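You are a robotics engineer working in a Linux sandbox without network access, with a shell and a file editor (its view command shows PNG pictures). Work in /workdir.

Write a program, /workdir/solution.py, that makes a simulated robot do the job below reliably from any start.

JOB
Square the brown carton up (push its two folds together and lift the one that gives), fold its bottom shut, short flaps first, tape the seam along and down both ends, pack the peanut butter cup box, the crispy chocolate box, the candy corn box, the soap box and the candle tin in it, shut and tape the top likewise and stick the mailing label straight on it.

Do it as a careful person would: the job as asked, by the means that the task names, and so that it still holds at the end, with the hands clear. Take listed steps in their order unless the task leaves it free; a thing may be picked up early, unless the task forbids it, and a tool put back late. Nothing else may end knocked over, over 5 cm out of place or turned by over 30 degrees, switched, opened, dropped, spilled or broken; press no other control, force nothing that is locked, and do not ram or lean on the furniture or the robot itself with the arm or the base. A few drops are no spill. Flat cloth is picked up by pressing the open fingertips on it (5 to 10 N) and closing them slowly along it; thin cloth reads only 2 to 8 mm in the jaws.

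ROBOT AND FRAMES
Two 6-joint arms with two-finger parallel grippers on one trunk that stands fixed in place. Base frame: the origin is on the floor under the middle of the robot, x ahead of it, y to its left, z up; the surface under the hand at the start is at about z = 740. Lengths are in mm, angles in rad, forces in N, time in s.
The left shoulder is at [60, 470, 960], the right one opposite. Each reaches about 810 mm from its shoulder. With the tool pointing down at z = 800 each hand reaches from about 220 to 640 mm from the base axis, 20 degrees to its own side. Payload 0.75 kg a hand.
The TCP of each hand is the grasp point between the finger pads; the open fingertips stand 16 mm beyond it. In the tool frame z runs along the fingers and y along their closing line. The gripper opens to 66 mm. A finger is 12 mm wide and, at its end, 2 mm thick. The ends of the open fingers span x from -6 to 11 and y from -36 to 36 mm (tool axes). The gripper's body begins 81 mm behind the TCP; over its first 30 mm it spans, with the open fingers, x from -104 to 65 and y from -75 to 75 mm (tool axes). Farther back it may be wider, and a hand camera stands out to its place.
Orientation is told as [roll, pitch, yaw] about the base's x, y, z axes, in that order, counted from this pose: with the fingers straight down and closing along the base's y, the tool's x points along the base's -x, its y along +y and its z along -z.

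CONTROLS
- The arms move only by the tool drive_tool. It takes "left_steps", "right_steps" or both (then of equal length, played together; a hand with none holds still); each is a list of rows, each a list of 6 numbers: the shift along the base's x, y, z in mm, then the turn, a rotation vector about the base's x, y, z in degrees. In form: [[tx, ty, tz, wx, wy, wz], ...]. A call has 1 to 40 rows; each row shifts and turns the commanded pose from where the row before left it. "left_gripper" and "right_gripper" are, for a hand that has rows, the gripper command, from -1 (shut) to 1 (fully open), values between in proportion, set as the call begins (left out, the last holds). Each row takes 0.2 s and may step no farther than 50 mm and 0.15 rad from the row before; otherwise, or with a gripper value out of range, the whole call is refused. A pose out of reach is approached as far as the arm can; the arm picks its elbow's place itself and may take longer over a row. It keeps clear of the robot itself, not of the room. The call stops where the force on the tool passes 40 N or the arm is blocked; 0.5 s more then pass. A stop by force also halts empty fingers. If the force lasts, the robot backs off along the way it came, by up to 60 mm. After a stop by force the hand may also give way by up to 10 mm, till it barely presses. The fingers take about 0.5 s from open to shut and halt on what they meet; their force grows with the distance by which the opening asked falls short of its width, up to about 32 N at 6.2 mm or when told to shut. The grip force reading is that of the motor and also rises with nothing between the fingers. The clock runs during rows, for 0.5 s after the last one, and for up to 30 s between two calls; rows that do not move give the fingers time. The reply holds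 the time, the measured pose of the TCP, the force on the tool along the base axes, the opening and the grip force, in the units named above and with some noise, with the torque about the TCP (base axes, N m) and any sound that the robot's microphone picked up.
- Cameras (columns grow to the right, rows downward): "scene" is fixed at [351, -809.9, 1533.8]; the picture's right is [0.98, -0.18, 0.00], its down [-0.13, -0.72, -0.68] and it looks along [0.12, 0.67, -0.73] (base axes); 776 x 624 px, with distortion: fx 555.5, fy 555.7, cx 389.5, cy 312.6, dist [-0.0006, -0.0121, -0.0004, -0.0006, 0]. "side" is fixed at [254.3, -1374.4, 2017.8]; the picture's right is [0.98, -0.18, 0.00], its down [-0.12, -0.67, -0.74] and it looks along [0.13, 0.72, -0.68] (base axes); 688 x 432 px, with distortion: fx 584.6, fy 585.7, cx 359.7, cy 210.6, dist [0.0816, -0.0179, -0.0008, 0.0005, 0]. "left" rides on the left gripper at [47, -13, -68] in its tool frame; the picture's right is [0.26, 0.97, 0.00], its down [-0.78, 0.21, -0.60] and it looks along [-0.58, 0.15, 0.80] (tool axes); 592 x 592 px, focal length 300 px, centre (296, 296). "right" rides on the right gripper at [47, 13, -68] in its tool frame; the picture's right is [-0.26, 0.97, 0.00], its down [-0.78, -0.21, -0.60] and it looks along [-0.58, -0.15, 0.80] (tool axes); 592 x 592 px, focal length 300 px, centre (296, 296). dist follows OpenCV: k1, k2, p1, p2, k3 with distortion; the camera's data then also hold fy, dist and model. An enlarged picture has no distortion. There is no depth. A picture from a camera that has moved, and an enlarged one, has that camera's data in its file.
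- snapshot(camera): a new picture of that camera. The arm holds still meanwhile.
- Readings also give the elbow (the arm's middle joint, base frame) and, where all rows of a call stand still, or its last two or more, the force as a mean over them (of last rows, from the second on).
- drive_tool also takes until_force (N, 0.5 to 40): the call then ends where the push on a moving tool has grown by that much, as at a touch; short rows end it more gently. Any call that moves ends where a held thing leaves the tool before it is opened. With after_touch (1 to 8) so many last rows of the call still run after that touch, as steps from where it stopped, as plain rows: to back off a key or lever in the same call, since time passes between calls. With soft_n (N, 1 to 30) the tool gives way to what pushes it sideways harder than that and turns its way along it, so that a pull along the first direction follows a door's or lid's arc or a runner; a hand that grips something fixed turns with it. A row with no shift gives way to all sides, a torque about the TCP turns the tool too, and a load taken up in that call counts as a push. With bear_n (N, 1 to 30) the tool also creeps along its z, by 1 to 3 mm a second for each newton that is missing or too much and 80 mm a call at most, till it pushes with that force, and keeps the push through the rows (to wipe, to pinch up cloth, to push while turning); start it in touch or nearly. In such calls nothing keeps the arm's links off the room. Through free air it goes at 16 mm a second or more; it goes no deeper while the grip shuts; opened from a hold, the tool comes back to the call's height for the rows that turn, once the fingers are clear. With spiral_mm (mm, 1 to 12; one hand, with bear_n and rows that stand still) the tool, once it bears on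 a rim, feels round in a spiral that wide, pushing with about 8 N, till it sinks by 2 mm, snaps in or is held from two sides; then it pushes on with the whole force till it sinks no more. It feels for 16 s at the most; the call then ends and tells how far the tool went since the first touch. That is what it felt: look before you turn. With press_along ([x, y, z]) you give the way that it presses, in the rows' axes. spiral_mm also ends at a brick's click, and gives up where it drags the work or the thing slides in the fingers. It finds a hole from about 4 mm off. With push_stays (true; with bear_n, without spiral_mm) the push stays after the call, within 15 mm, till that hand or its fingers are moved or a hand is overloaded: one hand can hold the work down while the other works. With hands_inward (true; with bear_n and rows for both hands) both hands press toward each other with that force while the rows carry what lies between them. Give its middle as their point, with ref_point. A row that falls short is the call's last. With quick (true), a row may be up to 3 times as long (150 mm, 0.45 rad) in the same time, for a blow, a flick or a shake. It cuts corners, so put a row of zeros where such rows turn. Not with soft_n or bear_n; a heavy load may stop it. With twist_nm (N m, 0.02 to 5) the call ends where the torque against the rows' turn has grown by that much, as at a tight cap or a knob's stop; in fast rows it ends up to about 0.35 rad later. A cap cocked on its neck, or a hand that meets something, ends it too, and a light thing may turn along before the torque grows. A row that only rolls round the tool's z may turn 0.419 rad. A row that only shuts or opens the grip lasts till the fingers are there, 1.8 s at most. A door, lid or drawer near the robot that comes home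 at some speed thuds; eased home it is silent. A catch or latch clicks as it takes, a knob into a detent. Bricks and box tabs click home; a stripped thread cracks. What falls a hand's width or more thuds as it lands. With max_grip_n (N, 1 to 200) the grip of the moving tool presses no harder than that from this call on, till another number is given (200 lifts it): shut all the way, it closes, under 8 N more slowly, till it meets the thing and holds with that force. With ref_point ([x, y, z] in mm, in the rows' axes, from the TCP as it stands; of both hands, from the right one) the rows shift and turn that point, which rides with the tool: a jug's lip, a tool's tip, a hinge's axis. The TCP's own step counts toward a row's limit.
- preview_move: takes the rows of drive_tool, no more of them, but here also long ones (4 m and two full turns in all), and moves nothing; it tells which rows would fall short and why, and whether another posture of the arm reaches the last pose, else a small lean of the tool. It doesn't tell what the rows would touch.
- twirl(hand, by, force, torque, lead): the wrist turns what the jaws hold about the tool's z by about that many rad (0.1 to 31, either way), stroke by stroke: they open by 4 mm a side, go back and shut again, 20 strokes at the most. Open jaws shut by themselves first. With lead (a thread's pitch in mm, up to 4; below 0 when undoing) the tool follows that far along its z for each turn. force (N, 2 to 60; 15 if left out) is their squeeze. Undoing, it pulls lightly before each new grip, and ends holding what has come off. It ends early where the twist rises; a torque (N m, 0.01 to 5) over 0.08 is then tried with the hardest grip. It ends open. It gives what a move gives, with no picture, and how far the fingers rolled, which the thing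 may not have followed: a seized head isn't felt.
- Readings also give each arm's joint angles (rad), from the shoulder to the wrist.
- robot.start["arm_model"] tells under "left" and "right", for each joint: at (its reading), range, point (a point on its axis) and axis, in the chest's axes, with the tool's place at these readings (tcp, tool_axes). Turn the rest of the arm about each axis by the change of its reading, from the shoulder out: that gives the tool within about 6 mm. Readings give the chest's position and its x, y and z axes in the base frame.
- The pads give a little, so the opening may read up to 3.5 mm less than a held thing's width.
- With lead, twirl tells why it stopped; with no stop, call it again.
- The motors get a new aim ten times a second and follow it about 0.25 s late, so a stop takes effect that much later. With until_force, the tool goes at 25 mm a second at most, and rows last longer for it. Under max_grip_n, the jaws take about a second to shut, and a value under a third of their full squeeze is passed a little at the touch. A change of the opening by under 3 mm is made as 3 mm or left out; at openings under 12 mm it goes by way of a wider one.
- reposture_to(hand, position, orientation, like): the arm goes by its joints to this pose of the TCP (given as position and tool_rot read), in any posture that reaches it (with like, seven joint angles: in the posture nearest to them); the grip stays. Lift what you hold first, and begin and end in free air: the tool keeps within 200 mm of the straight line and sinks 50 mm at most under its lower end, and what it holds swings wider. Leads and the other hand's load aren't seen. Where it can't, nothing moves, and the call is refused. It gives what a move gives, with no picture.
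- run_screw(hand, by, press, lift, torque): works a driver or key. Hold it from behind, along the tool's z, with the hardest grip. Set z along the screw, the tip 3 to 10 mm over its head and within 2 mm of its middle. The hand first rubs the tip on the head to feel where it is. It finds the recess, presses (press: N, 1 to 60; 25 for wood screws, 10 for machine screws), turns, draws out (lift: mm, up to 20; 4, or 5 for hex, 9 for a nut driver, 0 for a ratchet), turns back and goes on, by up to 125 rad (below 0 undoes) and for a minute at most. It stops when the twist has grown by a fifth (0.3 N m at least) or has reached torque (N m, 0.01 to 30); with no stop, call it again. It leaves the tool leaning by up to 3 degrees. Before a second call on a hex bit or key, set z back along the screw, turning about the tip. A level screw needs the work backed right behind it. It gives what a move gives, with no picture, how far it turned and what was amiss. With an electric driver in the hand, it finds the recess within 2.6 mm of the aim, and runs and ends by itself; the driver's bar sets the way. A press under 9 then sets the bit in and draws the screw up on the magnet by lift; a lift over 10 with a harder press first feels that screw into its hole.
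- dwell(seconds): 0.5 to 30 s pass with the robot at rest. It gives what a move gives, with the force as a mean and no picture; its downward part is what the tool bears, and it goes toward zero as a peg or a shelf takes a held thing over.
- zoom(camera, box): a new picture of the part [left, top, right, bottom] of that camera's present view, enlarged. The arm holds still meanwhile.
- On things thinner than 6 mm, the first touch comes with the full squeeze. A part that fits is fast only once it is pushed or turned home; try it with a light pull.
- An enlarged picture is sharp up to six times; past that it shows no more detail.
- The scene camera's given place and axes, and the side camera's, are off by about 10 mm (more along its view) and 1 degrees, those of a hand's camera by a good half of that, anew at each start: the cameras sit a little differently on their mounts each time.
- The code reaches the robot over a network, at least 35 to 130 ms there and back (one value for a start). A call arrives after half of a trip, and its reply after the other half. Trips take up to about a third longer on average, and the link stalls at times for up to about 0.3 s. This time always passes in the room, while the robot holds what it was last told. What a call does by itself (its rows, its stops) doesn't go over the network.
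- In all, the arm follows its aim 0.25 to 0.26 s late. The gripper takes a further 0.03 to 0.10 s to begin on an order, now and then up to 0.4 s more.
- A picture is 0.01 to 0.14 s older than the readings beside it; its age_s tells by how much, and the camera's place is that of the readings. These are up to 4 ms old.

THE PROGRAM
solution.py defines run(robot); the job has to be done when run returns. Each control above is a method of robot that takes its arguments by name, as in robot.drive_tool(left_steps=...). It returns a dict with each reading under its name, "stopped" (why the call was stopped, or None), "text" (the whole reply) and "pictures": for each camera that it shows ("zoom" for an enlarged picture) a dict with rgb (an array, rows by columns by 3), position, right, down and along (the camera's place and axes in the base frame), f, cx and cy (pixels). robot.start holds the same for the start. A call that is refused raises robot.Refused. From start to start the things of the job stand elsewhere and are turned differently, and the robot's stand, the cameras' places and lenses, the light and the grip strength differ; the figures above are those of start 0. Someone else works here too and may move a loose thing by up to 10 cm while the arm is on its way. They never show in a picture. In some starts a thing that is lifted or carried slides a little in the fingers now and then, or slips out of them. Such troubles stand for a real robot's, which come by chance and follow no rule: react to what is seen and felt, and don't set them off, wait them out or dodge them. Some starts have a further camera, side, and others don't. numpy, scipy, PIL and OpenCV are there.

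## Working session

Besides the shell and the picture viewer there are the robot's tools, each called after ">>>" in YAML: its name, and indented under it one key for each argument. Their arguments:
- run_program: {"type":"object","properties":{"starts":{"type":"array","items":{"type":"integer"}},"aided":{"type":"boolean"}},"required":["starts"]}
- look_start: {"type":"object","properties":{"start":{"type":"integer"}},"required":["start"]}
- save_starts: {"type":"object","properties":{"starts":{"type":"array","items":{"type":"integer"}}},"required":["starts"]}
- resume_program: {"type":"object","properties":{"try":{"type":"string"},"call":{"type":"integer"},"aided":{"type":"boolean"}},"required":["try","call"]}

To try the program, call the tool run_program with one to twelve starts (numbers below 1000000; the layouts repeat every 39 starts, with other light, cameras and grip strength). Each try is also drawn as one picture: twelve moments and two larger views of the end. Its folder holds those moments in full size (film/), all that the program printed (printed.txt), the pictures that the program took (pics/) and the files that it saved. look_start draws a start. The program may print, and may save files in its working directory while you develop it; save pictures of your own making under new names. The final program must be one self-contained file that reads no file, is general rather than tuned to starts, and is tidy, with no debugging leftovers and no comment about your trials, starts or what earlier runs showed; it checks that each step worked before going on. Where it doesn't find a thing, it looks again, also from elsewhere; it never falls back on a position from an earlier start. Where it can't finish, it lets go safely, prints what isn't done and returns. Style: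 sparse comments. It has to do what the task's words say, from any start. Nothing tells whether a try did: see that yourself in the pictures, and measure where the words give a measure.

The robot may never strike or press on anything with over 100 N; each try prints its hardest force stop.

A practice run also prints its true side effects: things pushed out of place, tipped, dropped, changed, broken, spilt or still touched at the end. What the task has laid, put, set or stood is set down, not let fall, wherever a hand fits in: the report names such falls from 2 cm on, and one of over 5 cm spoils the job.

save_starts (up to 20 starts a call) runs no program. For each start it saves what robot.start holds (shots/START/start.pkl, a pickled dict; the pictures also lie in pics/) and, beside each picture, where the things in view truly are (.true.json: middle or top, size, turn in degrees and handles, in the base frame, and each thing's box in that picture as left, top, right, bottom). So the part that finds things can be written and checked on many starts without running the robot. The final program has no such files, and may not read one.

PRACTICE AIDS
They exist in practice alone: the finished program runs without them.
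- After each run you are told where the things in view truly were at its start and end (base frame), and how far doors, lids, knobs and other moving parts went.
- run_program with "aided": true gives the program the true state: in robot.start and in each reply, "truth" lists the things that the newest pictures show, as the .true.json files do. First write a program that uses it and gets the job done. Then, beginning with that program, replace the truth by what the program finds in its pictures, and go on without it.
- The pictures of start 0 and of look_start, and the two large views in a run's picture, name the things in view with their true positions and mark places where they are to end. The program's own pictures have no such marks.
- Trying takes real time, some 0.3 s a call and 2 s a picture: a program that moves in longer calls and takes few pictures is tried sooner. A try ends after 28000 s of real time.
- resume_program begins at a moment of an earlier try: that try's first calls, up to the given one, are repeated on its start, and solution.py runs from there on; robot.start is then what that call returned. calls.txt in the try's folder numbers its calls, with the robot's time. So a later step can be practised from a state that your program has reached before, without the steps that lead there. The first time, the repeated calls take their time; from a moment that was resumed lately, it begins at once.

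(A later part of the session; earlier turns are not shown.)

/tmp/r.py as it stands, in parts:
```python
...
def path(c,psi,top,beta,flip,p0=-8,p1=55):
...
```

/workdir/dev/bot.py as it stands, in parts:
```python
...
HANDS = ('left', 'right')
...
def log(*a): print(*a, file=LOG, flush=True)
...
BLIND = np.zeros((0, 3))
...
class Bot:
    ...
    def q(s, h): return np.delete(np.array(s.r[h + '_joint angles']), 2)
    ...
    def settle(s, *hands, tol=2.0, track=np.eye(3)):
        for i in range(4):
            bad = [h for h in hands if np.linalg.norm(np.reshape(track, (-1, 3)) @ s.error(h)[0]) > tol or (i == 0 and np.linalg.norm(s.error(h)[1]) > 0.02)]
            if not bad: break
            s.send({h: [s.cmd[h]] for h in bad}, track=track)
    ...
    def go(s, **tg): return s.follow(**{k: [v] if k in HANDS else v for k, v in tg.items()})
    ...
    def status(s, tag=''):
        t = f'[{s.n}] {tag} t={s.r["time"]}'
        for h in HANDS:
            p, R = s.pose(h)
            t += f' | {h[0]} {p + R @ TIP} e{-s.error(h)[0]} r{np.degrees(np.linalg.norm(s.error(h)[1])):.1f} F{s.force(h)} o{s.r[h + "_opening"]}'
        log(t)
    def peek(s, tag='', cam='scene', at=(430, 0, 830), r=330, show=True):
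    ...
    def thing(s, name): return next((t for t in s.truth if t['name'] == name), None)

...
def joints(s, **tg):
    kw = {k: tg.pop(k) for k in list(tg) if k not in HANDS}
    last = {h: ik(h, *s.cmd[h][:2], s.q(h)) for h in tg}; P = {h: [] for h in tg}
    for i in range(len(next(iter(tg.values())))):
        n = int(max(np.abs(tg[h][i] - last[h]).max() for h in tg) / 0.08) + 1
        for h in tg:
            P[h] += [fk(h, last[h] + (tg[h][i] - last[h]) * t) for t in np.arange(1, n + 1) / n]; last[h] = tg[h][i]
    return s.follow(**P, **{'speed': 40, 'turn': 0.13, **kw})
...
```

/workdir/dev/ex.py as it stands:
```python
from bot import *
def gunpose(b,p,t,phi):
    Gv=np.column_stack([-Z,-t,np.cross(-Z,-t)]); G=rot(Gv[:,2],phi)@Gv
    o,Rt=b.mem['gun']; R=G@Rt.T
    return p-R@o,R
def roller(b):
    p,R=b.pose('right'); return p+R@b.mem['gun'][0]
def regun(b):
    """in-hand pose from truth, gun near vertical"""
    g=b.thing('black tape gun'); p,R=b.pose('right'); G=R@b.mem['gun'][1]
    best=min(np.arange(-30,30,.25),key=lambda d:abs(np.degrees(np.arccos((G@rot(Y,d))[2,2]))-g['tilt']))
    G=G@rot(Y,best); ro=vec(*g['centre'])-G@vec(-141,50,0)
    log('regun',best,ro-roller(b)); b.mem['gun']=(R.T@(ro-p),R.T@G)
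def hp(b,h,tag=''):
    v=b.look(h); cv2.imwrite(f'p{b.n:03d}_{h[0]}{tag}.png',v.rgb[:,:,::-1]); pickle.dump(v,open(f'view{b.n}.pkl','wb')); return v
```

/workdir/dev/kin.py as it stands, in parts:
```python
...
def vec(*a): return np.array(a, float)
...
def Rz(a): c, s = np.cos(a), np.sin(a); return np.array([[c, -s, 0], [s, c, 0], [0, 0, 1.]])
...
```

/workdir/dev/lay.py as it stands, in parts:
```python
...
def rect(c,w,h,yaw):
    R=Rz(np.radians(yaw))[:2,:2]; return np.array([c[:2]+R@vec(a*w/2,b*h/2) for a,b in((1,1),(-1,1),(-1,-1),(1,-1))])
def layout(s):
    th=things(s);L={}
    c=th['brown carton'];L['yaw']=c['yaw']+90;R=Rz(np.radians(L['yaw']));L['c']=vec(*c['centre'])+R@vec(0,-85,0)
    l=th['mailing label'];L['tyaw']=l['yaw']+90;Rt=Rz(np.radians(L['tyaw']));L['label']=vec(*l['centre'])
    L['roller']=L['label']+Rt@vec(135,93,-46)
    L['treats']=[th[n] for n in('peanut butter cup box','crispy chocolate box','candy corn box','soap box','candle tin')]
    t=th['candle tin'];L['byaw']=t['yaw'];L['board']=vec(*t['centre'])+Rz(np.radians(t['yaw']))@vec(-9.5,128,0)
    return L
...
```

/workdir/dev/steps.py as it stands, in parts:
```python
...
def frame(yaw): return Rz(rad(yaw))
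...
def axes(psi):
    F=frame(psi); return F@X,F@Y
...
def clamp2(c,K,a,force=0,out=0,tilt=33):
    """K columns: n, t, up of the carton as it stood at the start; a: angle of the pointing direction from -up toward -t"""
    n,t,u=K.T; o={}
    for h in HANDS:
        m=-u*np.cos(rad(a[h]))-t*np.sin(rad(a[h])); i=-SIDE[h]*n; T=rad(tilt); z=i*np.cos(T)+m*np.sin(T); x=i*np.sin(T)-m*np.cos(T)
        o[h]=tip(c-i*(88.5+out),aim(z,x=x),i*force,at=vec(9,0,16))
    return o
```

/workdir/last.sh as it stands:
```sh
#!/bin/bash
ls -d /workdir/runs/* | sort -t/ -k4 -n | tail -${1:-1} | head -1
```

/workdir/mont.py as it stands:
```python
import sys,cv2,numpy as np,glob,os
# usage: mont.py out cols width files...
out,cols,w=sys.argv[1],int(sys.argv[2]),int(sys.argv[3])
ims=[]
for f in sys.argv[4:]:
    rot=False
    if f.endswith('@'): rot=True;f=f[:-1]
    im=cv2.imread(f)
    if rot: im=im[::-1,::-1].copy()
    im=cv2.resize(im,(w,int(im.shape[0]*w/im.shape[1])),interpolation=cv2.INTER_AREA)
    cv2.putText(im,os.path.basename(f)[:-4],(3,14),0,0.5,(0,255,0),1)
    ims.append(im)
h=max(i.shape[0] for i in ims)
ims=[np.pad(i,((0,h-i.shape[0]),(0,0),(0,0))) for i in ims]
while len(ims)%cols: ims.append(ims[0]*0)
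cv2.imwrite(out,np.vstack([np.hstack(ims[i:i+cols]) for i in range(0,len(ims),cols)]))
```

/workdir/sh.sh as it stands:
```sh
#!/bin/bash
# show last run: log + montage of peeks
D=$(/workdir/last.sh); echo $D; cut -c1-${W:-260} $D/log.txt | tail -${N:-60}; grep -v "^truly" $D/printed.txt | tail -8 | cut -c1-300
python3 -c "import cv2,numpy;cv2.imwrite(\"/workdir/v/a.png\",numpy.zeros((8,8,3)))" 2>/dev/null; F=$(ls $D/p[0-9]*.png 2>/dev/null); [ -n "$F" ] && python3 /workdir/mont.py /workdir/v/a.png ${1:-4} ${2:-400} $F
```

```bash
cd /workdir; cat runs/037_start16/solution.py; cut -c1-250 runs/037_start16/log.txt | head -30
cat > solution.py <<'EOF'
import sys; sys.path.insert(0,'/workdir/dev')
from steps import *
def run(robot):
    b=Bot(robot,'036_start16',218)
    c0=vec(401,-7,876); psi0=64; a=dict(left=180,right=180); K0=frame(psi0)
    for h in HANDS: b.mem['point'+h]=vec(9,0,16)
    b.go(**{h:(b.cmd[h][0]+Z*130,b.cmd[h][1]) for h in HANDS})
    P=clamp2(c0+Z*90,K0,a,out=50,tilt=-20)
    Q={h:ik(h,*P[h][:2],vec(0,0,2,0,-1,0) if h=='right' else None) for h in HANDS}; log(Q, {h:b.q(h) for h in HANDS})
    b.joints(**{h:[Q[h]] for h in HANDS}); b.status('high')
    n,t=axes(psi0)
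    for tilt in (-20,-10,0,10,20):
        b.go(**clamp2(c0,K0,a,out=15,tilt=tilt)); b.settle(*HANDS)
        b.go(**clamp2(c0,K0,a,out=0,tilt=tilt),speed=5,track=[t,Z])
        b.go(**clamp2(c0,K0,a,force=6,tilt=tilt),track=[t,Z]); b.status(f'force {tilt}')
        b.go(**clamp2(c0+18*Z,K0,a,force=6,tilt=tilt),speed=5,track=BLIND); b.status('lift'); b.peek(f'{tilt}',at=c0,r=260)
        log([b.thing(k) and b.thing(k)['centre'] for k in ('brown carton back wall','brown carton right wall','brown carton left wall')])
        b.go(**clamp2(c0,K0,a,force=6,tilt=tilt),speed=5,track=BLIND)
        b.go(**clamp2(c0,K0,a,out=8,tilt=tilt),track=BLIND)
EOF
python3 dev/mock.py -v | head -20; cat /tmp/m/log.txt | head -5
```

```text
import sys; sys.path.insert(0,'/workdir/dev')
from steps import *
def run(robot):
    b=Bot(robot,'036_start16',218)
    c0=vec(401,-7,872); psi0=64; a=dict(left=55,right=5); K0=frame(psi0)
    for h in HANDS: b.mem['point'+h]=vec(9,0,16)
    b.go(**{h:(b.cmd[h][0]+Z*90,b.cmd[h][1]) for h in HANDS})
    P=clamp2(c0+Z*90,K0,a,out=60); b.swing(**P); b.status('high')
    b.go(**clamp2(c0,K0,a,out=20)); b.settle(*HANDS); b.status('pre'); b.peek('pre',at=(400,0,880),r=280)
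    n,t=axes(psi0)
    b.go(**clamp2(c0,K0,a,out=0),speed=5,track=[t,Z]); b.status('touch')
    b.go(**clamp2(c0,K0,a,force=7),track=[t,Z]); b.status('force'); b.tr()
    def at(f,dz=0,force=7):
        psi=psi0+(90-psi0)*min(1,2*f); K=frame(psi)@rot(X,90*f); c=c0+vec(30,7,0)*f
        low=max(-(K@vec(0,s*123.5,w))[2] for s in (1,-1) for w in (57,-132))
        return clamp2(vec(c[0],c[1],740+low+dz),K,a,force=force)
    b.go(**at(0,20),speed=6,track=BLIND); b.status('lift'); b.peek('lift',at=(400,0,880),r=280)
    b.follow(**both([at(f,20) for f in np.linspace(0,.5,9)]),speed=10,turn=.06,track=BLIND); b.status('45'); b.peek('45',at=(400,0,880),r=280)
    b.follow(**both([at(f,20) for f in np.linspace(.5,1,9)]),speed=10,turn=.06,track=BLIND); b.status('90'); b.peek('90',at=(400,0,880),r=280)
    b.go(**at(1,-2),speed=5,track=BLIND); b.status('down'); b.tr()
    b.go(**at(1,-2,0),track=BLIND); b.go(**{h:(b.cmd[h][0]+SIDE[h]*Y*30,b.cmd[h][1]) for h in HANDS}); b.status('free'); b.peek('free',at=(400,0,880),r=280)
[218] resumed t=483.1 | l [290.8 107.7 934.2] e[ 1.6 -1.3  4.3] r2.2 F[1.4 0.8 1.2] o66.0 | r [ 522.5 -146.8  932.2] e[-2.4 -0.4 -4.9] r2.2 F[-6.1 -1.7  1.1] o65.8
[220] high t=488.4 | l [469.2 127.8 955. ] e[-1.2  0.4 -4.6] r0.8 F[-3.3  1.8  0.4] o66.0 | r [ 335.1 -144.4  966.6] e[ 0.1 -1.2  8.7] r0.9 F[ 2.7  1.9 -0.1] o65.8
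[223] pre t=491.6 | l [453.1  90.1 870.2] e[ 0.3 -1.4  0.6] r0.2 F[-1.   0.2 -2.3] o66.0 | r [ 352. -106.  868.] e[-0.6  1.2  0.1] r0.3 F[-1.6 -1.9  1.7] o65.8
      C [363.0, -85.0, 876.0] y-26.0 t90, back B=90, back T=1, back wall=92, front B=90, front T=1, left B=100, left wall=88, right B=100
[225] touch t=493.2 | l [443.7  74.6 868.1] e[-0.4  1.1 -1.5] r0.2 F[ 4.1 -1.  -3.7] o66.0 | r [361.4 -91.3 865.5] e[ 0.1 -2.1 -2.3] r0.4 F[-2.2 -2.9  1.7] o65.8
[226] force t=494.9 | l [440.5  71.7 872.2] e[-3.6 -1.7  2.7] r1.2 F[ 6.  11.9 -2. ] o66.0 | r [360.8 -88.6 866.9] e[-0.5  0.5 -0.9] r0.5 F[ -6.5 -13.1   1.9] o65.8
      C [361.0, -88.0, 876.0] y-26.0 t90, back B=90, back T=1, back wall=92, front B=90, front T=1, left B=100, left wall=88, right B=100
[228] lift t=496.5 | l [440.2  72.2 887.5] e[-3.8 -1.2 -2.1] r1.4 F[ 8.5  7.4 -2.4] o66.0 | r [360.7 -88.9 888.9] e[-0.6  0.2  1.1] r0.5 F[-4.4 -9.9 -3.7] o65.8
      C [361.0, -88.0, 876.0] y-27.0 t90, back B=90, back T=1, back wall=92, front B=90, front T=1, left B=100, left wall=88, right B=100
[230] 45 t=500.7 | l [417.2  84.  934. ] e[ 0.4 -3.7 -2.6] r1.1 F[ 3.1  9.8 -4.8] o66.0 | r [419.7 -90.7 948.4] e[ 6.6  3.7 11. ] r4.1 F[ -3.5 -13.5   2.5] o65.5
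      C [437.0, -93.0, 919.0] y8.0 t101, back B=90, back T=-0, back wall=92, front B=90, front T=1, left B=100, left wall=88, right B=100
STOP 232 stopped in row 17 (left hand): the force on the tool passed its limit at 40 N (the readings are from after the stop); the commanded pose is now the measured one
[232] 90 t=505.1 | l [422.3  55.6 952.2] e[-0. -0. -0.] r0.0 F[ 1.8 -0.8  4.2] o65.5 | r [421.5 -75.  893.3] e[-0. -0.  0.] r0.0 F[ 4.6  0.4 -0.9] o65.5
      C [424.0, -73.0, 877.0] y5.0 t91, back B=90, back wall=92, front B=90, front T=1, left B=100, left wall=88, right B=99, right wall=88
STOP 234 stopped in row 16 (left hand): the force on the tool passed its limit at 40 N (the readings are from after the stop); the commanded pose is now the measured one
[234] down t=509.0 | l [423.9  55.4 952.6] e[-0. -0. -0.] r0.0 F[-2.3  1.3  5.4] o61.8 | r [421.  -75.3 882.9] e[ 0. -0. -0.] r0.0 F[-0.7  0.1  0.4] o65.5
      C [424.0, -72.0, 877.0] y5.0 t91, back B=90, back wall=92, front B=90, front T=1, left B=100, left wall=88, right B=99, right wall=88
STOP 236 stopped in row 4 (left hand): the force on the tool passed its limit at 49 N (the readings are from after the stop); the commanded pose is now the measured one
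[237] free t=511.7 | l [424.3  87.3 947.3] e[ 2.3  0.5 -3.5] r1.2 F[ 4.8 -2.7 -1.2] o54.8 | r [ 421.6 -114.6  868.3] e[-2.2  1.7  1.9] r0.2 F[ 4.9  2.4 -4.4] o65.8
      C [422.0, -66.0, 892.0] y4.0 t96, back B=90, back T=5, back wall=92, front B=90, front T=-0, left B=100, right B=99, right wall=88
  call 219  left step 0.11 margin 0.69 q [0.56, -0.07, 2.33, 1.92, 1.1, 0.54] right step 0.06 margin 0.35 q [0.23, 0.65, 1.25, 1.57, 1.53, 0.99]
  call 220  left step 0.09 margin 0.52 q [0.34, 0.7, 1.24, 1.22, 1.55, -1.96] right step 0.50 margin 0.57 q [0.71, -0.06, 2.45, -0.82, -0.57, 0.56]
  call 221  left step 0.04 margin 0.39 q [0.41, 0.83, 1.32, 1.27, 1.41, -2.13] right step 0.11 margin 0.66 q [0.75, 0.33, 2.36, -0.53, -0.8, 0.25]
  call 222  left step 0.03 margin 0.39 q [0.44, 0.81, 1.29, 1.28, 1.4, -2.11] right step 0.03 margin 0.75 q [0.77, 0.34, 2.31, -0.53, -0.76, 0.27]
  call 223  left step 0.04 margin 0.38 q [0.51, 0.84, 1.33, 1.31, 1.41, -2.14] right step 0.03 margin 0.78 q [0.79, 0.31, 2.32, -0.53, -0.77, 0.27]
  call 224  left step 0.10 margin 0.38 q [0.5, 0.82, 1.23, 1.3, 1.43, -2.05] right step 0.04 margin 0.79 q [0.76, 0.28, 2.3, -0.57, -0.74, 0.31]
  call 226  left step 0.03 margin 0.35 q [0.5, 0.87, 1.24, 1.31, 1.41, -2.1] right step 0.04 margin 0.79 q [0.77, 0.37, 2.31, -0.53, -0.8, 0.26]
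  call 227  left step 0.02 margin 0.35 q [0.41, 0.85, 1.24, 1.26, 1.43, -2.1] right step 0.03 margin 0.76 q [0.74, 0.33, 2.35, -0.55, -0.8, 0.25]
  call 228  left step 0.08 margin 0.27 q [0.38, 0.95, 1.21, 1.41, 1.53, -2.18] right step 0.16 margin 0.71 q [0.71, 0.46, 2.4, -0.48, -1.12, 0.15]
  call 229  left step 0.07 margin 0.27 q [0.42, 0.89, 1.28, 1.42, 1.49, -2.19] right step 0.04 margin 0.71 q [0.76, 0.46, 2.33, -0.46, -1.06, 0.18]
  call 230  left step 0.02 margin 0.30 q [0.48, 0.92, 1.3, 1.44, 1.5, -2.21] right step 0.03 margin 0.76 q [0.77, 0.43, 2.34, -0.46, -1.08, 0.17]
  call 231  left step 0.08 margin 0.30 q [0.48, 0.88, 1.24, 1.43, 1.52, -2.13] right step 0.04 margin 0.75 q [0.75, 0.4, 2.34, -0.49, -1.04, 0.2]
  call 233  left step 0.03 margin 0.28 q [0.48, 0.94, 1.22, 1.43, 1.5, -2.17] right step 0.04 margin 0.73 q [0.76, 0.49, 2.32, -0.47, -1.1, 0.16]
  call 234  left step 0.02 margin 0.28 q [0.4, 0.92, 1.23, 1.4, 1.52, -2.17] right step 0.02 margin 0.72 q [0.73, 0.46, 2.37, -0.49, -1.11, 0.15]
  call 235  left step 0.07 margin 0.19 q [0.37, 1.03, 1.18, 1.54, 1.63, -2.23] right step 0.15 margin 0.42 q [0.71, 0.61, 2.37, -0.46, -1.42, 0.09]
  call 236  left step 0.07 margin 0.19 q [0.41, 0.98, 1.26, 1.55, 1.6, -2.25] right step 0.05 margin 0.42 q [0.75, 0.59, 2.32, -0.43, -1.35, 0.12]
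  call 237  left step 0.03 margin 0.22 q [0.47, 1.0, 1.27, 1.56, 1.61, -2.27] right step 0.03 margin 0.47 q [0.77, 0.56, 2.33, -0.43, -1.36, 0.11]
  call 238  left step 0.07 margin 0.22 q [0.47, 0.96, 1.21, 1.55, 1.61, -2.18] right step 0.04 margin 0.47 q [0.75, 0.53, 2.33, -0.46, -1.32, 0.13]
  call 240  left step 0.03 margin 0.20 q [0.47, 1.02, 1.18, 1.55, 1.6, -2.22] right step 0.04 margin 0.45 q [0.75, 0.62, 2.3, -0.44, -1.38, 0.1]
  call 241  left step 0.02 margin 0.20 q [0.39, 1.0, 1.18, 1.54, 1.62, -2.22] right step 0.02 margin 0.44 q [0.72, 0.59, 2.35, -0.46, -1.4, 0.1]
[218] resumed t=0 | l [290.8 107.7 934.2] e[ 1.6 -1.3  4.3] r2.2 F[0 0 0] o22 | r [ 522.5 -146.8  932.2] e[-2.4 -0.4 -4.9] r2.2 F[0 0 0] o22
{'left': array([ 0.3,  0.7,  1.2,  1.2,  1.6, -1.9]), 'right': array([ 0.7, -0.1,  2.4, -0.8, -0.6,  0.6])} {'left': array([ 0.6, -0.1,  2.3,  1.9,  1.1,  0.5]), 'right': array([0.2, 0.7, 1.2, 1.6, 1.5, 1. ])}
[220] high t=8.8 | l [460.9 117.  962.7] e[-0.1  1.1 -8. ] r0.4 F[0 0 0] o22 | r [ 336.8 -128.9  968.7] e[-4.2  1.  -2. ] r0.3 F[0 0 0] o22
[223] force -20 t=13.1 | l [404.2  43.4 876.9] e[-34.9 -27.8  -3.8] r4.4 F[0 0 0] o22 | r [357.2 -78.5 894.6] e[-5.6  6.6 13.9] r1.9 F[0 0 0] o22
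[224] lift t=14.6 | l [422.8  37.4 913.1] e[-16.2 -33.9  14.4] r4.1 F[0 0 0] o22 | r [368.  -81.  905.2] e[5.1 4.2 6.4] r1.7 F[0 0 0] o22Traceback (most recent call last):
  File "/workdir/dev/mock.py", line 44, in <module>
    r=Mock(); runpy.run_path('/workdir/solution.py')['run'](r); print('mock ok',round(r.t))
              ~~~~~~~~~~~~~~~~~~~~~~~~~~~~~~~~~~~~~~~~~~~~~^^^
  File "/workdir/solution.py", line 13, in run
    b.go(**clamp2(c0,K0,a,out=15,tilt=tilt)); b.settle(*HANDS)
    ~~~~^^^^^^^^^^^^^^^^^^^^^^^^^^^^^^^^^^^^
  File "/workdir/dev/bot.py", line 129, in go
    def go(s, **tg): return s.follow(**{k: [v] if k in HANDS else v for k, v in tg.items()})
                            ~~~~~~~~^^^^^^^^^^^^^^^^^^^^^^^^^^^^^^^^^^^^^^^^^^^^^^^^^^^^^^^^
  File "/workdir/dev/bot.py", line 118, in follow
    s.send({h: v[i:i + 40] for h, v in paths.items()}, **kw)
    ~~~~~~^^^^^^^^^^^^^^^^^^^^^^^^^^^^^^^^^^^^^^^^^^^^^^^^^^
  File "/workdir/dev/bot.py", line 81, in send
    if margin(q) < 0: raise RuntimeError(f'{h} cannot reach {p} {R[:,2]} {q}')
                      ^^^^^^^^^^^^^^^^^^^^^^^^^^^^^^^^^^^^^^^^^^^^^^^^^^^^^^^^
RuntimeError: right cannot reach [ 347.7 -116.3  879. ] [0.4 0.8 0.3] [ 0.7  0.9  2.2 -0.4 -1.9  0. ]
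```

```bash
cd /workdir; sed -i 's/for tilt in (-20,-10,0,10,20)/for tilt in (-20,-10,0,10)/' solution.py; python3 dev/mock.py | tail -5
```

```text
  call 244  left step 0.03 margin 0.13 q [0.48, 1.09, 1.22, 1.66, 1.72, -2.3]
  call 245  left step 0.07 margin 0.13 q [0.48, 1.05, 1.17, 1.68, 1.71, -2.21]
  call 247  left step 0.03 margin 0.11 q [0.48, 1.11, 1.13, 1.67, 1.71, -2.24]
  call 248  left step 0.02 margin 0.11 q [0.39, 1.09, 1.13, 1.68, 1.72, -2.23]
mock ok 43
```

>>> resume_program:
  try: "036_start16"
  call: 218
  aided: true

```text
start 16: the program ran to its end; ended at 534 s after 42 calls; force stops 0; side effects: none; picture: runs/038_start16/film.png
truly, at the start (base frame, mm): brown carton middle [439.0, 75.0, 742.0], turned -90.0 degrees; peanut butter cup box middle [611.0, 437.0, 760.0], turned -6.0 degrees; brown carton inside top [394.0, 75.0, 828.0], turned -90.0 degrees; crispy chocolate box middle [601.0, 345.0, 759.0], turned -4.0 degrees; candy corn box middle [477.0, 452.0, 761.0], turned -9.0 degrees; soap box middle [472.0, 359.0, 761.0], turned -6.0 degrees; candle tin middle [384.0, 408.0, 764.0], turned -96.0 degrees; mailing label middle [464.0, -469.0, 821.0], turned -90.0 degrees; brown carton back bottom flap middle [345.0, -95.0, 752.0], turned to 0.0 degrees (shut 90.0, open 0.0); brown carton front bottom flap middle [345.0, 75.0, 742.0], turned to 0.0 degrees (shut 90.0, open 0.0); brown carton left bottom flap middle [349.0, 110.0, 749.0], turned to 0.0 degrees (shut 90.0, open 0.0); brown carton back wall middle [439.0, -95.0, 752.0], turned to 178.0 degrees (shut 90.0, open 0.0); brown carton right bottom flap middle [349.0, -130.0, 745.0], turned to -0.0 degrees (shut 90.0, open 0.0); brown carton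 left wall middle [439.0, 110.0, 749.0], turned to 2.0 degrees (shut 90.0, open 0.0); brown carton right wall middle [439.0, -130.0, 745.0], turned to 2.0 degrees (shut 90.0, open 0.0); brown carton back top flap middle [533.0, -95.0, 752.0], turned to 0.0 degrees (shut 90.0, open 0.0)
truly, at the end (base frame, mm): brown carton middle [355.0, -89.0, 876.0], turned -27.0 degrees; peanut butter cup box middle [611.0, 437.0, 760.0], turned -6.0 degrees; brown carton inside top [394.0, -12.0, 921.0], turned -27.0 degrees; crispy chocolate box middle [601.0, 345.0, 759.0], turned -4.0 degrees; candy corn box middle [477.0, 452.0, 761.0], turned -9.0 degrees; soap box middle [472.0, 359.0, 761.0], turned -6.0 degrees; candle tin middle [384.0, 408.0, 764.0], turned -96.0 degrees; mailing label middle [464.0, -469.0, 821.0], turned -90.0 degrees; brown carton back wall middle [439.0, 63.0, 876.0], turned to 92.3 degrees (shut 90.0, open 0.0); brown carton front bottom flap middle [375.0, -50.0, 927.0], turned to 90.3 degrees (shut 90.0, open 0.0); brown carton back bottom flap middle [420.0, 24.0, 927.0], turned to 90.2 degrees (shut 90.0, open 0.0); brown carton front top flap middle [355.0, -89.0, 783.0], turned to -0.1 degrees (shut 90.0, open 0.0); brown carton back top flap middle [439.0, 63.0, 783.0], turned to 0.5 degrees (shut 90.0, open 0.0); brown carton left bottom flap middle [326.0, 21.0, 916.0], turned to 99.6 degrees (shut 90.0, open 0.0); brown carton right bottom flap middle [469.0, -47.0, 916.0], turned to 99.3 degrees (shut 90.0, open 0.0); brown carton right wall middle [506.0, -68.0, 876.0], turned to 87.7 degrees (shut 90.0, open 0.0)
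truly, parts that move: brown carton back bottom flap turns from 90 (shut) to 0 (open) degrees: 0 at the start, 0 to 90.4 on the way, 90.2 at the end; brown carton front bottom flap turns from 90 (shut) to 0 (open) degrees: 0 at the start, 0 to 90.4 on the way, 90.3 at the end; brown carton left bottom flap turns from 90 (shut) to 0 (open) degrees: 0 at the start, 0 to 100.3 on the way, 99.6 at the end; brown carton back wall turns from 90 (shut) to 0 (open) degrees: 178 at the start, 92.3 to 178 on the way, 92.3 at the end; brown carton right bottom flap turns from 90 (shut) to 0 (open) degrees: -0 at the start, -0 to 99.9 on the way, 99.3 at the end; brown carton left wall turns from 90 (shut) to 0 (open) degrees: 2 at the start, 2 to 87.7 on the way, 87.7 at the end; brown carton right wall turns from 90 (shut) to 0 (open) degrees: 2 at the start, 2 to 87.7 on the way, 87.7 at the end; brown carton back top flap turns from 90 (shut) to 0 (open) degrees: 0 at the start, 0 to 1.3 on the way, 0.5 at the end
```

```bash
cd /workdir; ./sh.sh 4 400
```

```text
/workdir/runs/038_start16
[218] resumed t=483.1 | l [290.8 107.7 934.2] e[ 1.6 -1.3  4.3] r2.2 F[1.4 0.8 1.2] o66.0 | r [ 522.5 -146.8  932.2] e[-2.4 -0.4 -4.9] r2.2 F[-6.1 -1.7  1.1] o65.8
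{'left': array([ 0.3,  0.7,  1.2,  1.2,  1.6, -1.9]), 'right': array([ 0.7, -0.1,  2.4, -0.8, -0.6,  0.6])} {'left': array([ 0.6, -0.1,  2.3,  1.9,  1.1,  0.6]), 'right': array([0.2, 0.7, 1.2, 1.6, 1.5, 1. ])}
[220] high t=490.3 | l [ 417.1   93.8 1010.1] e[-47.2 -21.7  40.3] r41.5 F[-4.1  1.9 -0.2] o66.0 | r [ 475.  -199.7  931.6] e[131.1 -67.9 -37.9] r52.7 F[ 3.4  2.5 -0.6] o65.8
[227] force -20 t=498.0 | l [448.2  72.9 860.1] e[ 10.3   1.4 -20.4] r14.9 F[11.8  9.9 -3.6] o66.0 | r [304.6 -56.2 855.5] e[-57.9  28.7 -25.2] r6.9 F[ -7.5 -13.7   2.8] o65.2
[228] lift t=499.3 | l [447.4  73.8 892.9] e[ 9.6  2.2 -5.6] r15.9 F[11.9  7.   0.7] o65.0 | r [233.6   6.5 838.9] e[-127.2   91.6  -59.7] r32.6 F[ -8.8 -12.7   6.1] o64.0
      C [281.0, -33.0, 875.0] y-59.0 t76, back B=90, back T=0, back wall=92, front B=90, front T=1, left B=100, left T=-0, left wall=88
[[430.0, 47.0, 916.0], None, [294.0, 112.0, 898.0]]
[238] force -10 t=508.8 | l [433.6  67.  880. ] e[-5.9 -4.8 -1. ] r0.9 F[ 6.7  6.1 -4.2] o66.0 | r [ 370.4 -102.8  888.7] e[  7.2 -16.6   7.9] r11.3 F[-2.7 -5.6 -0.2] o65.5
[239] lift t=510.3 | l [431.1  64.1 893.5] e[-8.4 -7.7 -5.4] r1.4 F[ 5.5  6.4 -3.9] o66.0 | r [ 365.3 -105.6  903.1] e[  2.  -19.3   4.2] r12.2 F[-0.4 -5.5 -4.4] o65.5
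      C [355.0, -97.0, 890.0] y-28.0 t91, back B=90, back T=0, back wall=92, front B=90, front T=1, left B=100, left wall=88, right B=100
[[442.0, 53.0, 886.0], None, [291.0, 35.0, 898.0]]
[248] force 0 t=519.8 | l [436.7  71.2 879. ] e[-3.1 -1.4 -2. ] r0.8 F[ 7.8  8.7 -3. ] o66.0 | r [362.5 -86.6 880.3] e[ 0.2 -0.1 -0.7] r0.8 F[ -5.1 -10.4  -3.5] o65.8
[249] lift t=521.4 | l [438.5  71.5 897.3] e[-1.3 -1.  -1.7] r0.7 F[ 9.   6.5 -4.9] o66.0 | r [363.  -86.2 898.3] e[ 0.7  0.3 -0.7] r0.8 F[-2.7 -7.  -4.8] o65.8
      C [361.0, -87.0, 897.0] y-27.0 t90, back B=90, back T=0, back wall=92, front B=90, front T=-0, left B=100, left wall=88, right B=99
[[445.0, 65.0, 897.0], None, [294.0, 44.0, 898.0]]
[256] force 10 t=529.2 | l [436.6  72.3 879.3] e[-3.6 -1.  -1.6] r0.6 F[ 9.2  5.7 -4.9] o66.0 | r [362.3 -87.6 879.2] e[ 0.5 -0.3 -1.7] r0.8 F[-2.6 -7.6  1.2] o65.8
[257] lift t=530.7 | l [437.6  70.4 893.5] e[-2.6 -2.8 -5.5] r1.0 F[10.   7.8 -5.6] o66.0 | r [363.  -88.3 897.4] e[ 1.1 -1.  -1.6] r1.2 F[-2.3 -7.8 -5.6] o65.8
      C [358.0, -87.0, 895.0] y-27.0 t91, back B=90, back T=0, back wall=92, front B=90, front T=-0, left B=100, left wall=88, right B=99
[[442.0, 65.0, 891.0], None, [291.0, 43.0, 893.0]]
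```

```bash
cd /workdir; ls runs/038_start16 | head -20; grep -n "^22[0-9]\|^219" runs/038_start16/calls.txt | cut -c1-400 | head; tail -45 runs/038_start16/calls.txt | cut -c1-200 | head -20
```

```text
calls.txt
film
film.png
log.txt
p229_-20.png
p240_-10.png
p250_0.png
p258_10.png
pics
printed.txt
solution.py
st
219:219 484.8 s drive_tool
220:220 490.3 s drive_tool
221:221 491.2 s drive_tool
222:222 492.2 s drive_tool
223:223 493.0 s drive_tool
224:224 493.9 s drive_tool
225:225 494.7 s drive_tool
226:226 496.6 s drive_tool
227:227 498.0 s drive_tool
228:228 499.3 s drive_tool
216 476.2 s drive_tool
217 477.0 s drive_tool
218 483.1 s drive_tool
219 484.8 s drive_tool
220 490.3 s drive_tool
221 491.2 s drive_tool
222 492.2 s drive_tool
223 493.0 s drive_tool
224 493.9 s drive_tool
225 494.7 s drive_tool
226 496.6 s drive_tool
227 498.0 s drive_tool
228 499.3 s drive_tool
229 499.4 s zoom
230 500.3 s drive_tool
231 501.8 s drive_tool
232 502.7 s drive_tool
233 503.5 s drive_tool
234 504.4 s drive_tool
235 505.3 s drive_tool
```

View /workdir/runs/038_start16/film.png

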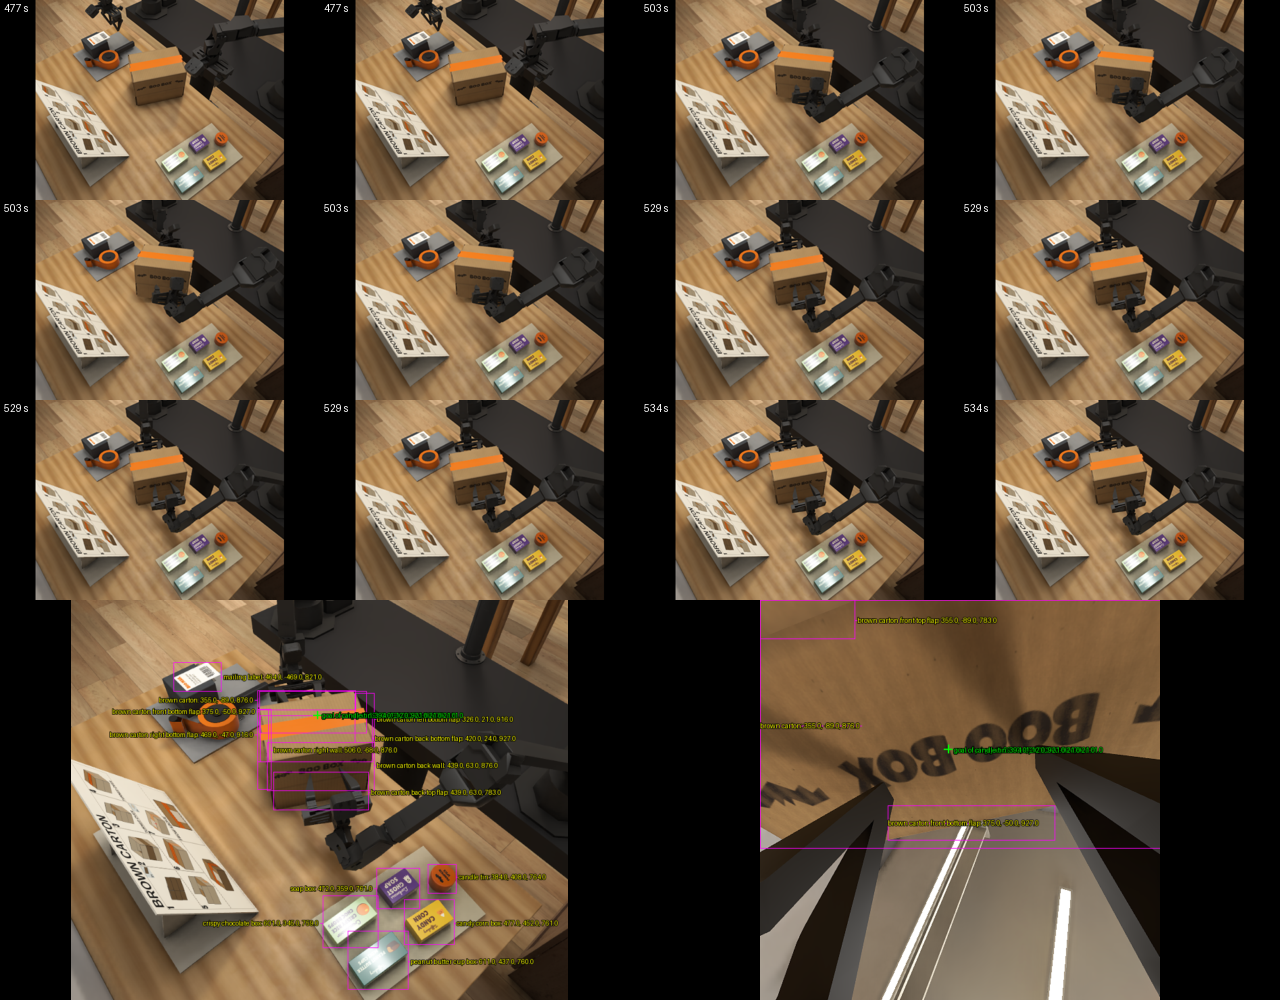

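```bash
cd /workdir
cat dev/lay.py dev/off.py; python3 - <<'EOF'
import json
d=json.load(open('/workdir/shots/16/pics/000_scene.true.json')) if __import__('os').path.exists('/workdir/shots/16/pics/000_scene.true.json') else None
print(__import__('os').listdir('/workdir/shots/16'), __import__('os').listdir('/workdir/shots/16/pics'))
print(json.dumps(d)[:2500])
EOF
```

```text
import sys; sys.path.insert(0,'/workdir/dev')
import json,numpy as np,cv2
from kin import *
def things(s):
    th={}
    for c in ['scene','left','right','side']:
        try: d=json.load(open(f'/workdir/shots/{s}/pics/000_{c}.true.json'))
        except: continue
        for t in d['things']: th[t['name']]=t
    return th
def rect(c,w,h,yaw):
    R=Rz(np.radians(yaw))[:2,:2]; return np.array([c[:2]+R@vec(a*w/2,b*h/2) for a,b in((1,1),(-1,1),(-1,-1),(1,-1))])
def layout(s):
    th=things(s);L={}
    c=th['brown carton'];L['yaw']=c['yaw']+90;R=Rz(np.radians(L['yaw']));L['c']=vec(*c['centre'])+R@vec(0,-85,0)
    l=th['mailing label'];L['tyaw']=l['yaw']+90;Rt=Rz(np.radians(L['tyaw']));L['label']=vec(*l['centre'])
    L['roller']=L['label']+Rt@vec(135,93,-46)
    L['treats']=[th[n] for n in('peanut butter cup box','crispy chocolate box','candy corn box','soap box','candle tin')]
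    t=th['candle tin'];L['byaw']=t['yaw'];L['board']=vec(*t['centre'])+Rz(np.radians(t['yaw']))@vec(-9.5,128,0)
    return L
if __name__=='__main__':
    ims=[]
    for s in range(39):
        L=layout(s);im=np.full((150,270,3),255,np.uint8);P=lambda p:np.array([(680-np.asarray(p)[...,1])/5,(860-np.asarray(p)[...,0])/5]).T.astype(np.int32)
        Rt=Rz(np.radians(L['tyaw']))
        cv2.fillPoly(im,[P(rect(L['label']+Rt@vec(-5,74,0),330,280,L['tyaw']))],(200,200,200))
        cv2.fillPoly(im,[P(rect(L['board'],200,320,L['byaw']))],(200,230,230))
        cv2.polylines(im,[P(rect(L['c'],274,410,L['yaw']))],1,(0,80,160))
        cv2.polylines(im,[P(rect(L['c'],101,410,L['yaw']))],1,(0,80,160))
        roll=L['roller']+Rt@vec(-109,58,0)
        cv2.circle(im,tuple(P(roll)),11,(0,128,255),-1);cv2.line(im,tuple(P(L['roller']+Rt@vec(-167,33,0))),tuple(P(L['roller']+Rt@vec(-294,33,0))),0,4)
        cv2.fillPoly(im,[P(rect(L['label']+Rt@vec(26,0,0),118,120,L['tyaw']))],(90,90,90))
        for t in L['treats']: cv2.fillPoly(im,[P(rect(vec(*t['centre']),*t['size'][:2],t['yaw']))],(0,160,0))
        for y in(470,-470): cv2.circle(im,tuple(P(vec(60,y))),118,(255,150,150),1)
        cv2.putText(im,str(s),(2,12),0,0.45,(0,0,255));ims.append(im)
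        R=Rz(np.radians(L['yaw']));fr=L['c']+R@vec(0,-205,0);fl=L['c']+R@vec(0,205,0)
        dt=min(-cv2.pointPolygonTest(rect(vec(*t['centre']),*t['size'][:2],t['yaw']).astype(np.float32),tuple(fl[:2]),True) for t in L['treats'])
        db=-cv2.pointPolygonTest(rect(L['board'],200,320,L['byaw']).astype(np.float32),tuple(fl[:2]),True)
        dk=-cv2.pointPolygonTest(rect(L['label']+Rt@vec(-5,74,0),330,280,L['tyaw']).astype(np.float32),tuple(fr[:2]),True)
        print(s,'roll %.0f tb %.0f treat %.0f brd %.0f;'%(np.linalg.norm((fr-roll)[:2])-54,dk,dt,db),end=' ')
    ims+=[ims[0]*0]*3
    cv2.imwrite('/workdir/v/a.png',np.vstack([np.hstack(ims[i:i+7]) for i in range(0,42,7)]))
import sys,os; sys.path.insert(0,'/workdir/dev'); os.makedirs('/tmp/o',exist_ok=True); os.chdir('/tmp/o')
from bot import *
import glob,json
def loadcal(D):
    views=pickle.load(open(D+'/calviews.pkl','rb'));cal=solve_calibration(views)
    for v in views: v.C,v.R=hand_camera(v.hand,v.q,cal[v.hand])
    return views,cal
def ortho(v,z,x0,x1,y0,y1,k=1.0,grid=50):
    xs=np.arange(x0,x1,1/k);ys=np.arange(y1,y0,-1/k);Xg,Yg=np.meshgrid(xs,ys)
    uv=v.project(np.dstack([Xg,Yg,np.full_like(Xg,z)])).astype(np.float32)
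    im=cv2.remap(v.rgb[:,:,::-1].copy(),uv[...,0],uv[...,1],cv2.INTER_CUBIC)
    if grid:
      for x in range(int(np.ceil(x0/grid))*grid,int(x1),grid):
        for y in range(int(np.ceil(y0/grid))*grid,int(y1),grid): cv2.circle(im,(int((x-x0)*k),int((y1-y)*k)),1,(0,255,0),-1)
        cv2.putText(im,str(x),(int((x-x0)*k)-10,10),0,0.35,(0,255,0),1)
      for y in range(int(np.ceil(y0/grid))*grid,int(y1),grid): cv2.putText(im,str(y),(0,int((y1-y)*k)+4),0,0.35,(0,255,0),1)
    return im
['start.pkl', 'pics'] ['000_scene.png', '000_left.json', '000_left.png', '000_side.true.json', '000_scene.json', '000_scene.true.json', '000_right.true.json', '000_right.png', '000_left.true.json', '000_side.json', '000_right.json', '000_side.png']
{"time_s": 0.0, "things": [{"name": "brown carton", "centre": [439.0, 75.0, 742.0], "size": [240.0, 101.0, 4.0], "yaw": -90.0, "tilt": 0, "foot_top_z": [740.0, 743.0], "box": [350, 311, 470, 385]}, {"name": "peanut butter cup box", "centre": [611.0, 437.0, 760.0], "size": [110.0, 52.0, 28.0], "yaw": -6.0, "tilt": 0, "foot_top_z": [746.0, 774.0], "box": [432, 516, 526, 607]}, {"name": "brown carton inside", "top": [394.0, 75.0, 828.0], "size": [228.0, 158.0], "yaw": -90.0}, {"name": "crispy chocolate box", "centre": [601.0, 345.0, 759.0], "size": [105.0, 50.0, 26.0], "yaw": -4.0, "tilt": 0, "foot_top_z": [746.0, 772.0], "box": [393, 461, 479, 542]}, {"name": "candy corn box", "centre": [477.0, 452.0, 761.0], "size": [85.0, 50.0, 30.0], "yaw": -9.0, "tilt": 0, "foot_top_z": [746.0, 776.0], "box": [520, 467, 598, 537]}, {"name": "soap box", "centre": [472.0, 359.0, 761.0], "size": [75.0, 50.0, 30.0], "yaw": -6.0, "tilt": 0, "foot_top_z": [746.0, 776.0], "box": [477, 418, 544, 481]}, {"name": "candle tin", "centre": [384.0, 408.0, 764.0], "size": [54.0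, 54.0, 36.0], "yaw": -96.0, "tilt": 0, "foot_top_z": [746.0, 782.0], "box": [557, 412, 601, 457]}, {"name": "mailing label", "centre": [464.0, -469.0, 821.0], "size": [76.0, 114.0, 0.0], "yaw": -90.0, "tilt": 0, "foot_top_z": [820.0, 822.0], "box": [160, 97, 234, 142]}, {"name": "brown carton back bottom flap", "centre": [345.0, -95.0, 752.0], "handles": [[310.0, -134.0, 752.0]], "moves": "turns", "axis": [0.0, -1.0, 0.0], "pivot": [388.0, -95.0, 752.0], "now": 0.0, "shut_open": [90.0, 0.0], "box": [315, 180, 436, 278]}, {"name": "brown carton front bottom flap", "centre": [345.0, 75.0, 742.0], "handles": [[310.0, 114.0, 742.0]], "moves": "turns", "axis": [0.0, 1.0, 0.0], "pivot": [388.0, 75.0, 742.0], "now": 0.0, "shut_open": [90.0, 0.0], "box": [398, 254, 505, 346]}, {"name": "brown carton left bottom flap", "centre": [349.0, 110.0, 749.0], "handles": [[314.0, 83.0, 750.0]], "moves": "turns", "axis": [0.0, -1.0, 0.03], "pivot": [392.0, 110.0, 749.0], "now": 0.0, "shut_open": [90.0, 0.0], "box": [399, 255, 505, 346]}, {"name": "brown carton back wall", "centre": [439.0, -95.0, 752.0], "moves": "turns", "axis": [-1.0, 0.0, 0.0], "pivot": [439.0, -215.0, 750.0], "now": 178.0, "shut_open": [90.0, 0.0], "box": [268, 200, 399, 312]}, {"name": "brown carton right bottom flap", "centre": [349.0, -130.0, 745.0], "handles": [[314.0, -103.0, 744.0]], "moves": "turns", "axis": [0.0, 1.0, -0.03], "pivot": [392.0, -130.0, 7
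```

```bash
cd /workdir; python3 - <<'EOF'
import sys; sys.path.insert(0,'dev')
from lay import *
ims=[]
for s in range(39):
    L=layout(s);k=4.6;im=np.full((165,290,3),255,np.uint8);P=lambda p:np.array([(670-np.asarray(p)[...,1])/k,(880-np.asarray(p)[...,0])/k]).T.astype(np.int32)
    Rt=Rz(np.radians(L['tyaw'])); e=L['label']+Rt@vec(-199,469,0)
    cv2.fillPoly(im,[P(rect(L['label']+Rt@vec(-5,74,0),330,280,L['tyaw']))],(200,200,200))
    cv2.fillPoly(im,[P(rect(L['board'],200,320,L['byaw']))],(200,230,230))
    cv2.line(im,tuple(P(e+Rt@vec(0,-700,0))),tuple(P(e+Rt@vec(0,700,0))),(0,0,255),1)
    cv2.line(im,tuple(P(e+Rt@vec(480,-190,0))),tuple(P(e+Rt@vec(480,215,0))),(255,0,255),2)
    cv2.polylines(im,[P(rect(L['c'],274,410,L['yaw']))],1,(0,80,160))
    cv2.polylines(im,[P(rect(L['c'],101,410,L['yaw']))],1,(0,80,160))
    roll=L['roller']+Rt@vec(-109,58,0)
    cv2.circle(im,tuple(P(roll)),12,(0,128,255),-1);cv2.line(im,tuple(P(L['roller']+Rt@vec(-167,33,0))),tuple(P(L['roller']+Rt@vec(-294,33,0))),0,4)
    cv2.fillPoly(im,[P(rect(L['label']+Rt@vec(26,0,0),118,120,L['tyaw']))],(90,90,90))
    for t in L['treats']: cv2.fillPoly(im,[P(rect(vec(*t['centre']),*t['size'][:2],t['yaw']))],(0,160,0))
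    for y in(470,-470): cv2.circle(im,tuple(P(vec(60,y))),int(600/k),(255,150,150),1)
    cv2.putText(im,str(s),(2,12),0,0.45,(0,0,255));ims.append(im)
    ct=Rt.T@(L['c']-e); bt=Rt.T@(L['board']-e)
    print(s,'c',L['c'][:2].round(),'yaw',round(L['yaw']),'| table',e[:2].round(),round(L['tyaw']),'| c_t',ct[:2].round(),'| board_t',bt[:2].round(),round(L['byaw']-L['tyaw']), 'far treat',round(max(np.hypot(t['centre'][0]-60,t['centre'][1]-470) for t in L['treats'])))
ims+=[ims[0]*0]*3
cv2.imwrite('/workdir/v/a.png',np.vstack([np.hstack(ims[i:i+6]) for i in range(0,42,6)]))
EOF
```

```text
0 c [445. -61.] yaw -16 | table [316. -57.] -6 | c_t [128.  10.] | board_t [160. 400.] -94 far treat 581
1 c [417.  20.] yaw 16 | table [250.  45.] -1 | c_t [168. -22.] | board_t [248. 407.] 95 far treat 572
2 c [424. -82.] yaw -12 | table [ 205. -115.] 11 | c_t [221. -10.] | board_t [269. 416.] -5 far treat 433
3 c [450.  -0.] yaw -7 | table [267.  43.] 2 | c_t [181. -49.] | board_t [344. 388.] 117 far treat 645
4 c [389.  40.] yaw 0 | table [215.  50.] 0 | c_t [174. -10.] | board_t [279. 320.] 88 far treat 570
5 c [395.  83.] yaw 15 | table [240.  94.] -3 | c_t [156.  -3.] | board_t [167. 381.] -98 far treat 469
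6 c [479. -48.] yaw -3 | table [371.  22.] -8 | c_t [116. -54.] | board_t [149. 398.] -118 far treat 625
7 c [422. -36.] yaw 9 | table [221. -39.] 4 | c_t [201. -11.] | board_t [243. 406.] -173 far treat 470
8 c [346.  17.] yaw -11 | table [261.  73.] -5 | c_t [ 90. -48.] | board_t [240. 395.] -123 far treat 580
9 c [411.  14.] yaw -20 | table [175. -77.] 17 | c_t [253.  18.] | board_t [467. 341.] 92 far treat 580
10 c [394. -32.] yaw -5 | table [262. -25.] 2 | c_t [132. -11.] | board_t [230. 412.] -31 far treat 504
11 c [488.  -8.] yaw 2 | table [275. -18.] -3 | c_t [212.  21.] | board_t [210. 413.] -112 far treat 559
12 c [389.  34.] yaw 8 | table [302.  87.] -12 | c_t [ 96. -34.] | board_t [149. 399.] -112 far treat 576
13 c [456. -56.] yaw -10 | table [214. -49.] 8 | c_t [239. -40.] | board_t [451. 373.] -86 far treat 661
14 c [400. -34.] yaw 9 | table [305.   2.] -5 | c_t [ 98. -27.] | board_t [125. 409.] 85 far treat 539
15 c [423.  21.] yaw 14 | table [212.  22.] 8 | c_t [209. -31.] | board_t [363. 395.] -185 far treat 517
16 c [439. -10.] yaw 0 | table [265.   0.] 0 | c_t [174. -10.] | board_t [247. 404.] -96 far treat 555
17 c [389. -10.] yaw 0 | table [215.   0.] 0 | c_t [174. -10.] | board_t [353. 393.] -120 far treat 619
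18 c [419. -10.] yaw 8 | table [227.  -9.] 5 | c_t [191. -18.] | board_t [422. 306.] 82 far treat 702
19 c [329.  27.] yaw -7 | table [184.   0.] 9 | c_t [147.   4.] | board_t [440. 323.] 88 far treat 637
20 c [469. -71.] yaw -3 | table [295. -67.] -5 | c_t [174.  12.] | board_t [ 86. 439.] 184 far treat 450
21 c [387.  63.] yaw 24 | table [275.  59.] -8 | c_t [110.  20.] | board_t [208. 427.] 113 far treat 603
22 c [394.  32.] yaw -30 | table [226.  37.] 1 | c_t [168.  -8.] | board_t [213. 452.] -74 far treat 476
23 c [462. -39.] yaw -2 | table [250.   1.] 2 | c_t [211. -47.] | board_t [261. 414.] 176 far treat 498
24 c [439. -10.] yaw 0 | table [265.   0.] 0 | c_t [174. -10.] | board_t [255. 393.] -162 far treat 554
25 c [412. -45.] yaw 14 | table [270.   5.] -3 | c_t [144. -43.] | board_t [259. 401.] 58 far treat 617
26 c [442.  79.] yaw 5 | table [241. 124.] -4 | c_t [204. -30.] | board_t [209. 385.] 118 far treat 537
27 c [430.  14.] yaw -26 | table [217. -31.] 8 | c_t [217.  15.] | board_t [404. 389.] 90 far treat 629
28 c [372. 131.] yaw -7 | table [220. 146.] 2 | c_t [151. -20.] | board_t [242. 363.] 72 far treat 515
29 c [439. -10.] yaw 0 | table [265.   0.] 0 | c_t [174. -10.] | board_t [262. 349.] -74 far treat 589
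30 c [439. -10.] yaw 0 | table [265.   0.] 0 | c_t [174. -10.] | board_t [198. 408.] 113 far treat 517
31 c [432.  28.] yaw -6 | table [243.  16.] 2 | c_t [190.   6.] | board_t [333. 368.] 82 far treat 636
32 c [435. -57.] yaw -11 | table [241. -15.] -2 | c_t [195. -35.] | board_t [203. 414.] 44 far treat 520
33 c [400. -12.] yaw -22 | table [294.  36.] -11 | c_t [113. -27.] | board_t [ 97. 437.] -63 far treat 519
34 c [399.  73.] yaw 24 | table [171.  68.] 10 | c_t [225. -35.] | board_t [419. 335.] -110 far treat 567
35 c [489.  90.] yaw 0 | table [315. 100.] 0 | c_t [174. -10.] | board_t [187. 407.] 11 far treat 495
36 c [389. 140.] yaw 0 | table [215. 150.] 0 | c_t [174. -10.] | board_t [274. 404.] 76 far treat 558
37 c [389.  40.] yaw 0 | table [215.  50.] 0 | c_t [174. -10.] | board_t [294. 394.] -95 far treat 547
38 c [413. -48.] yaw 15 | table [224. -27.] 6 | c_t [186. -40.] | board_t [355. 351.] -112 far treat 592
```

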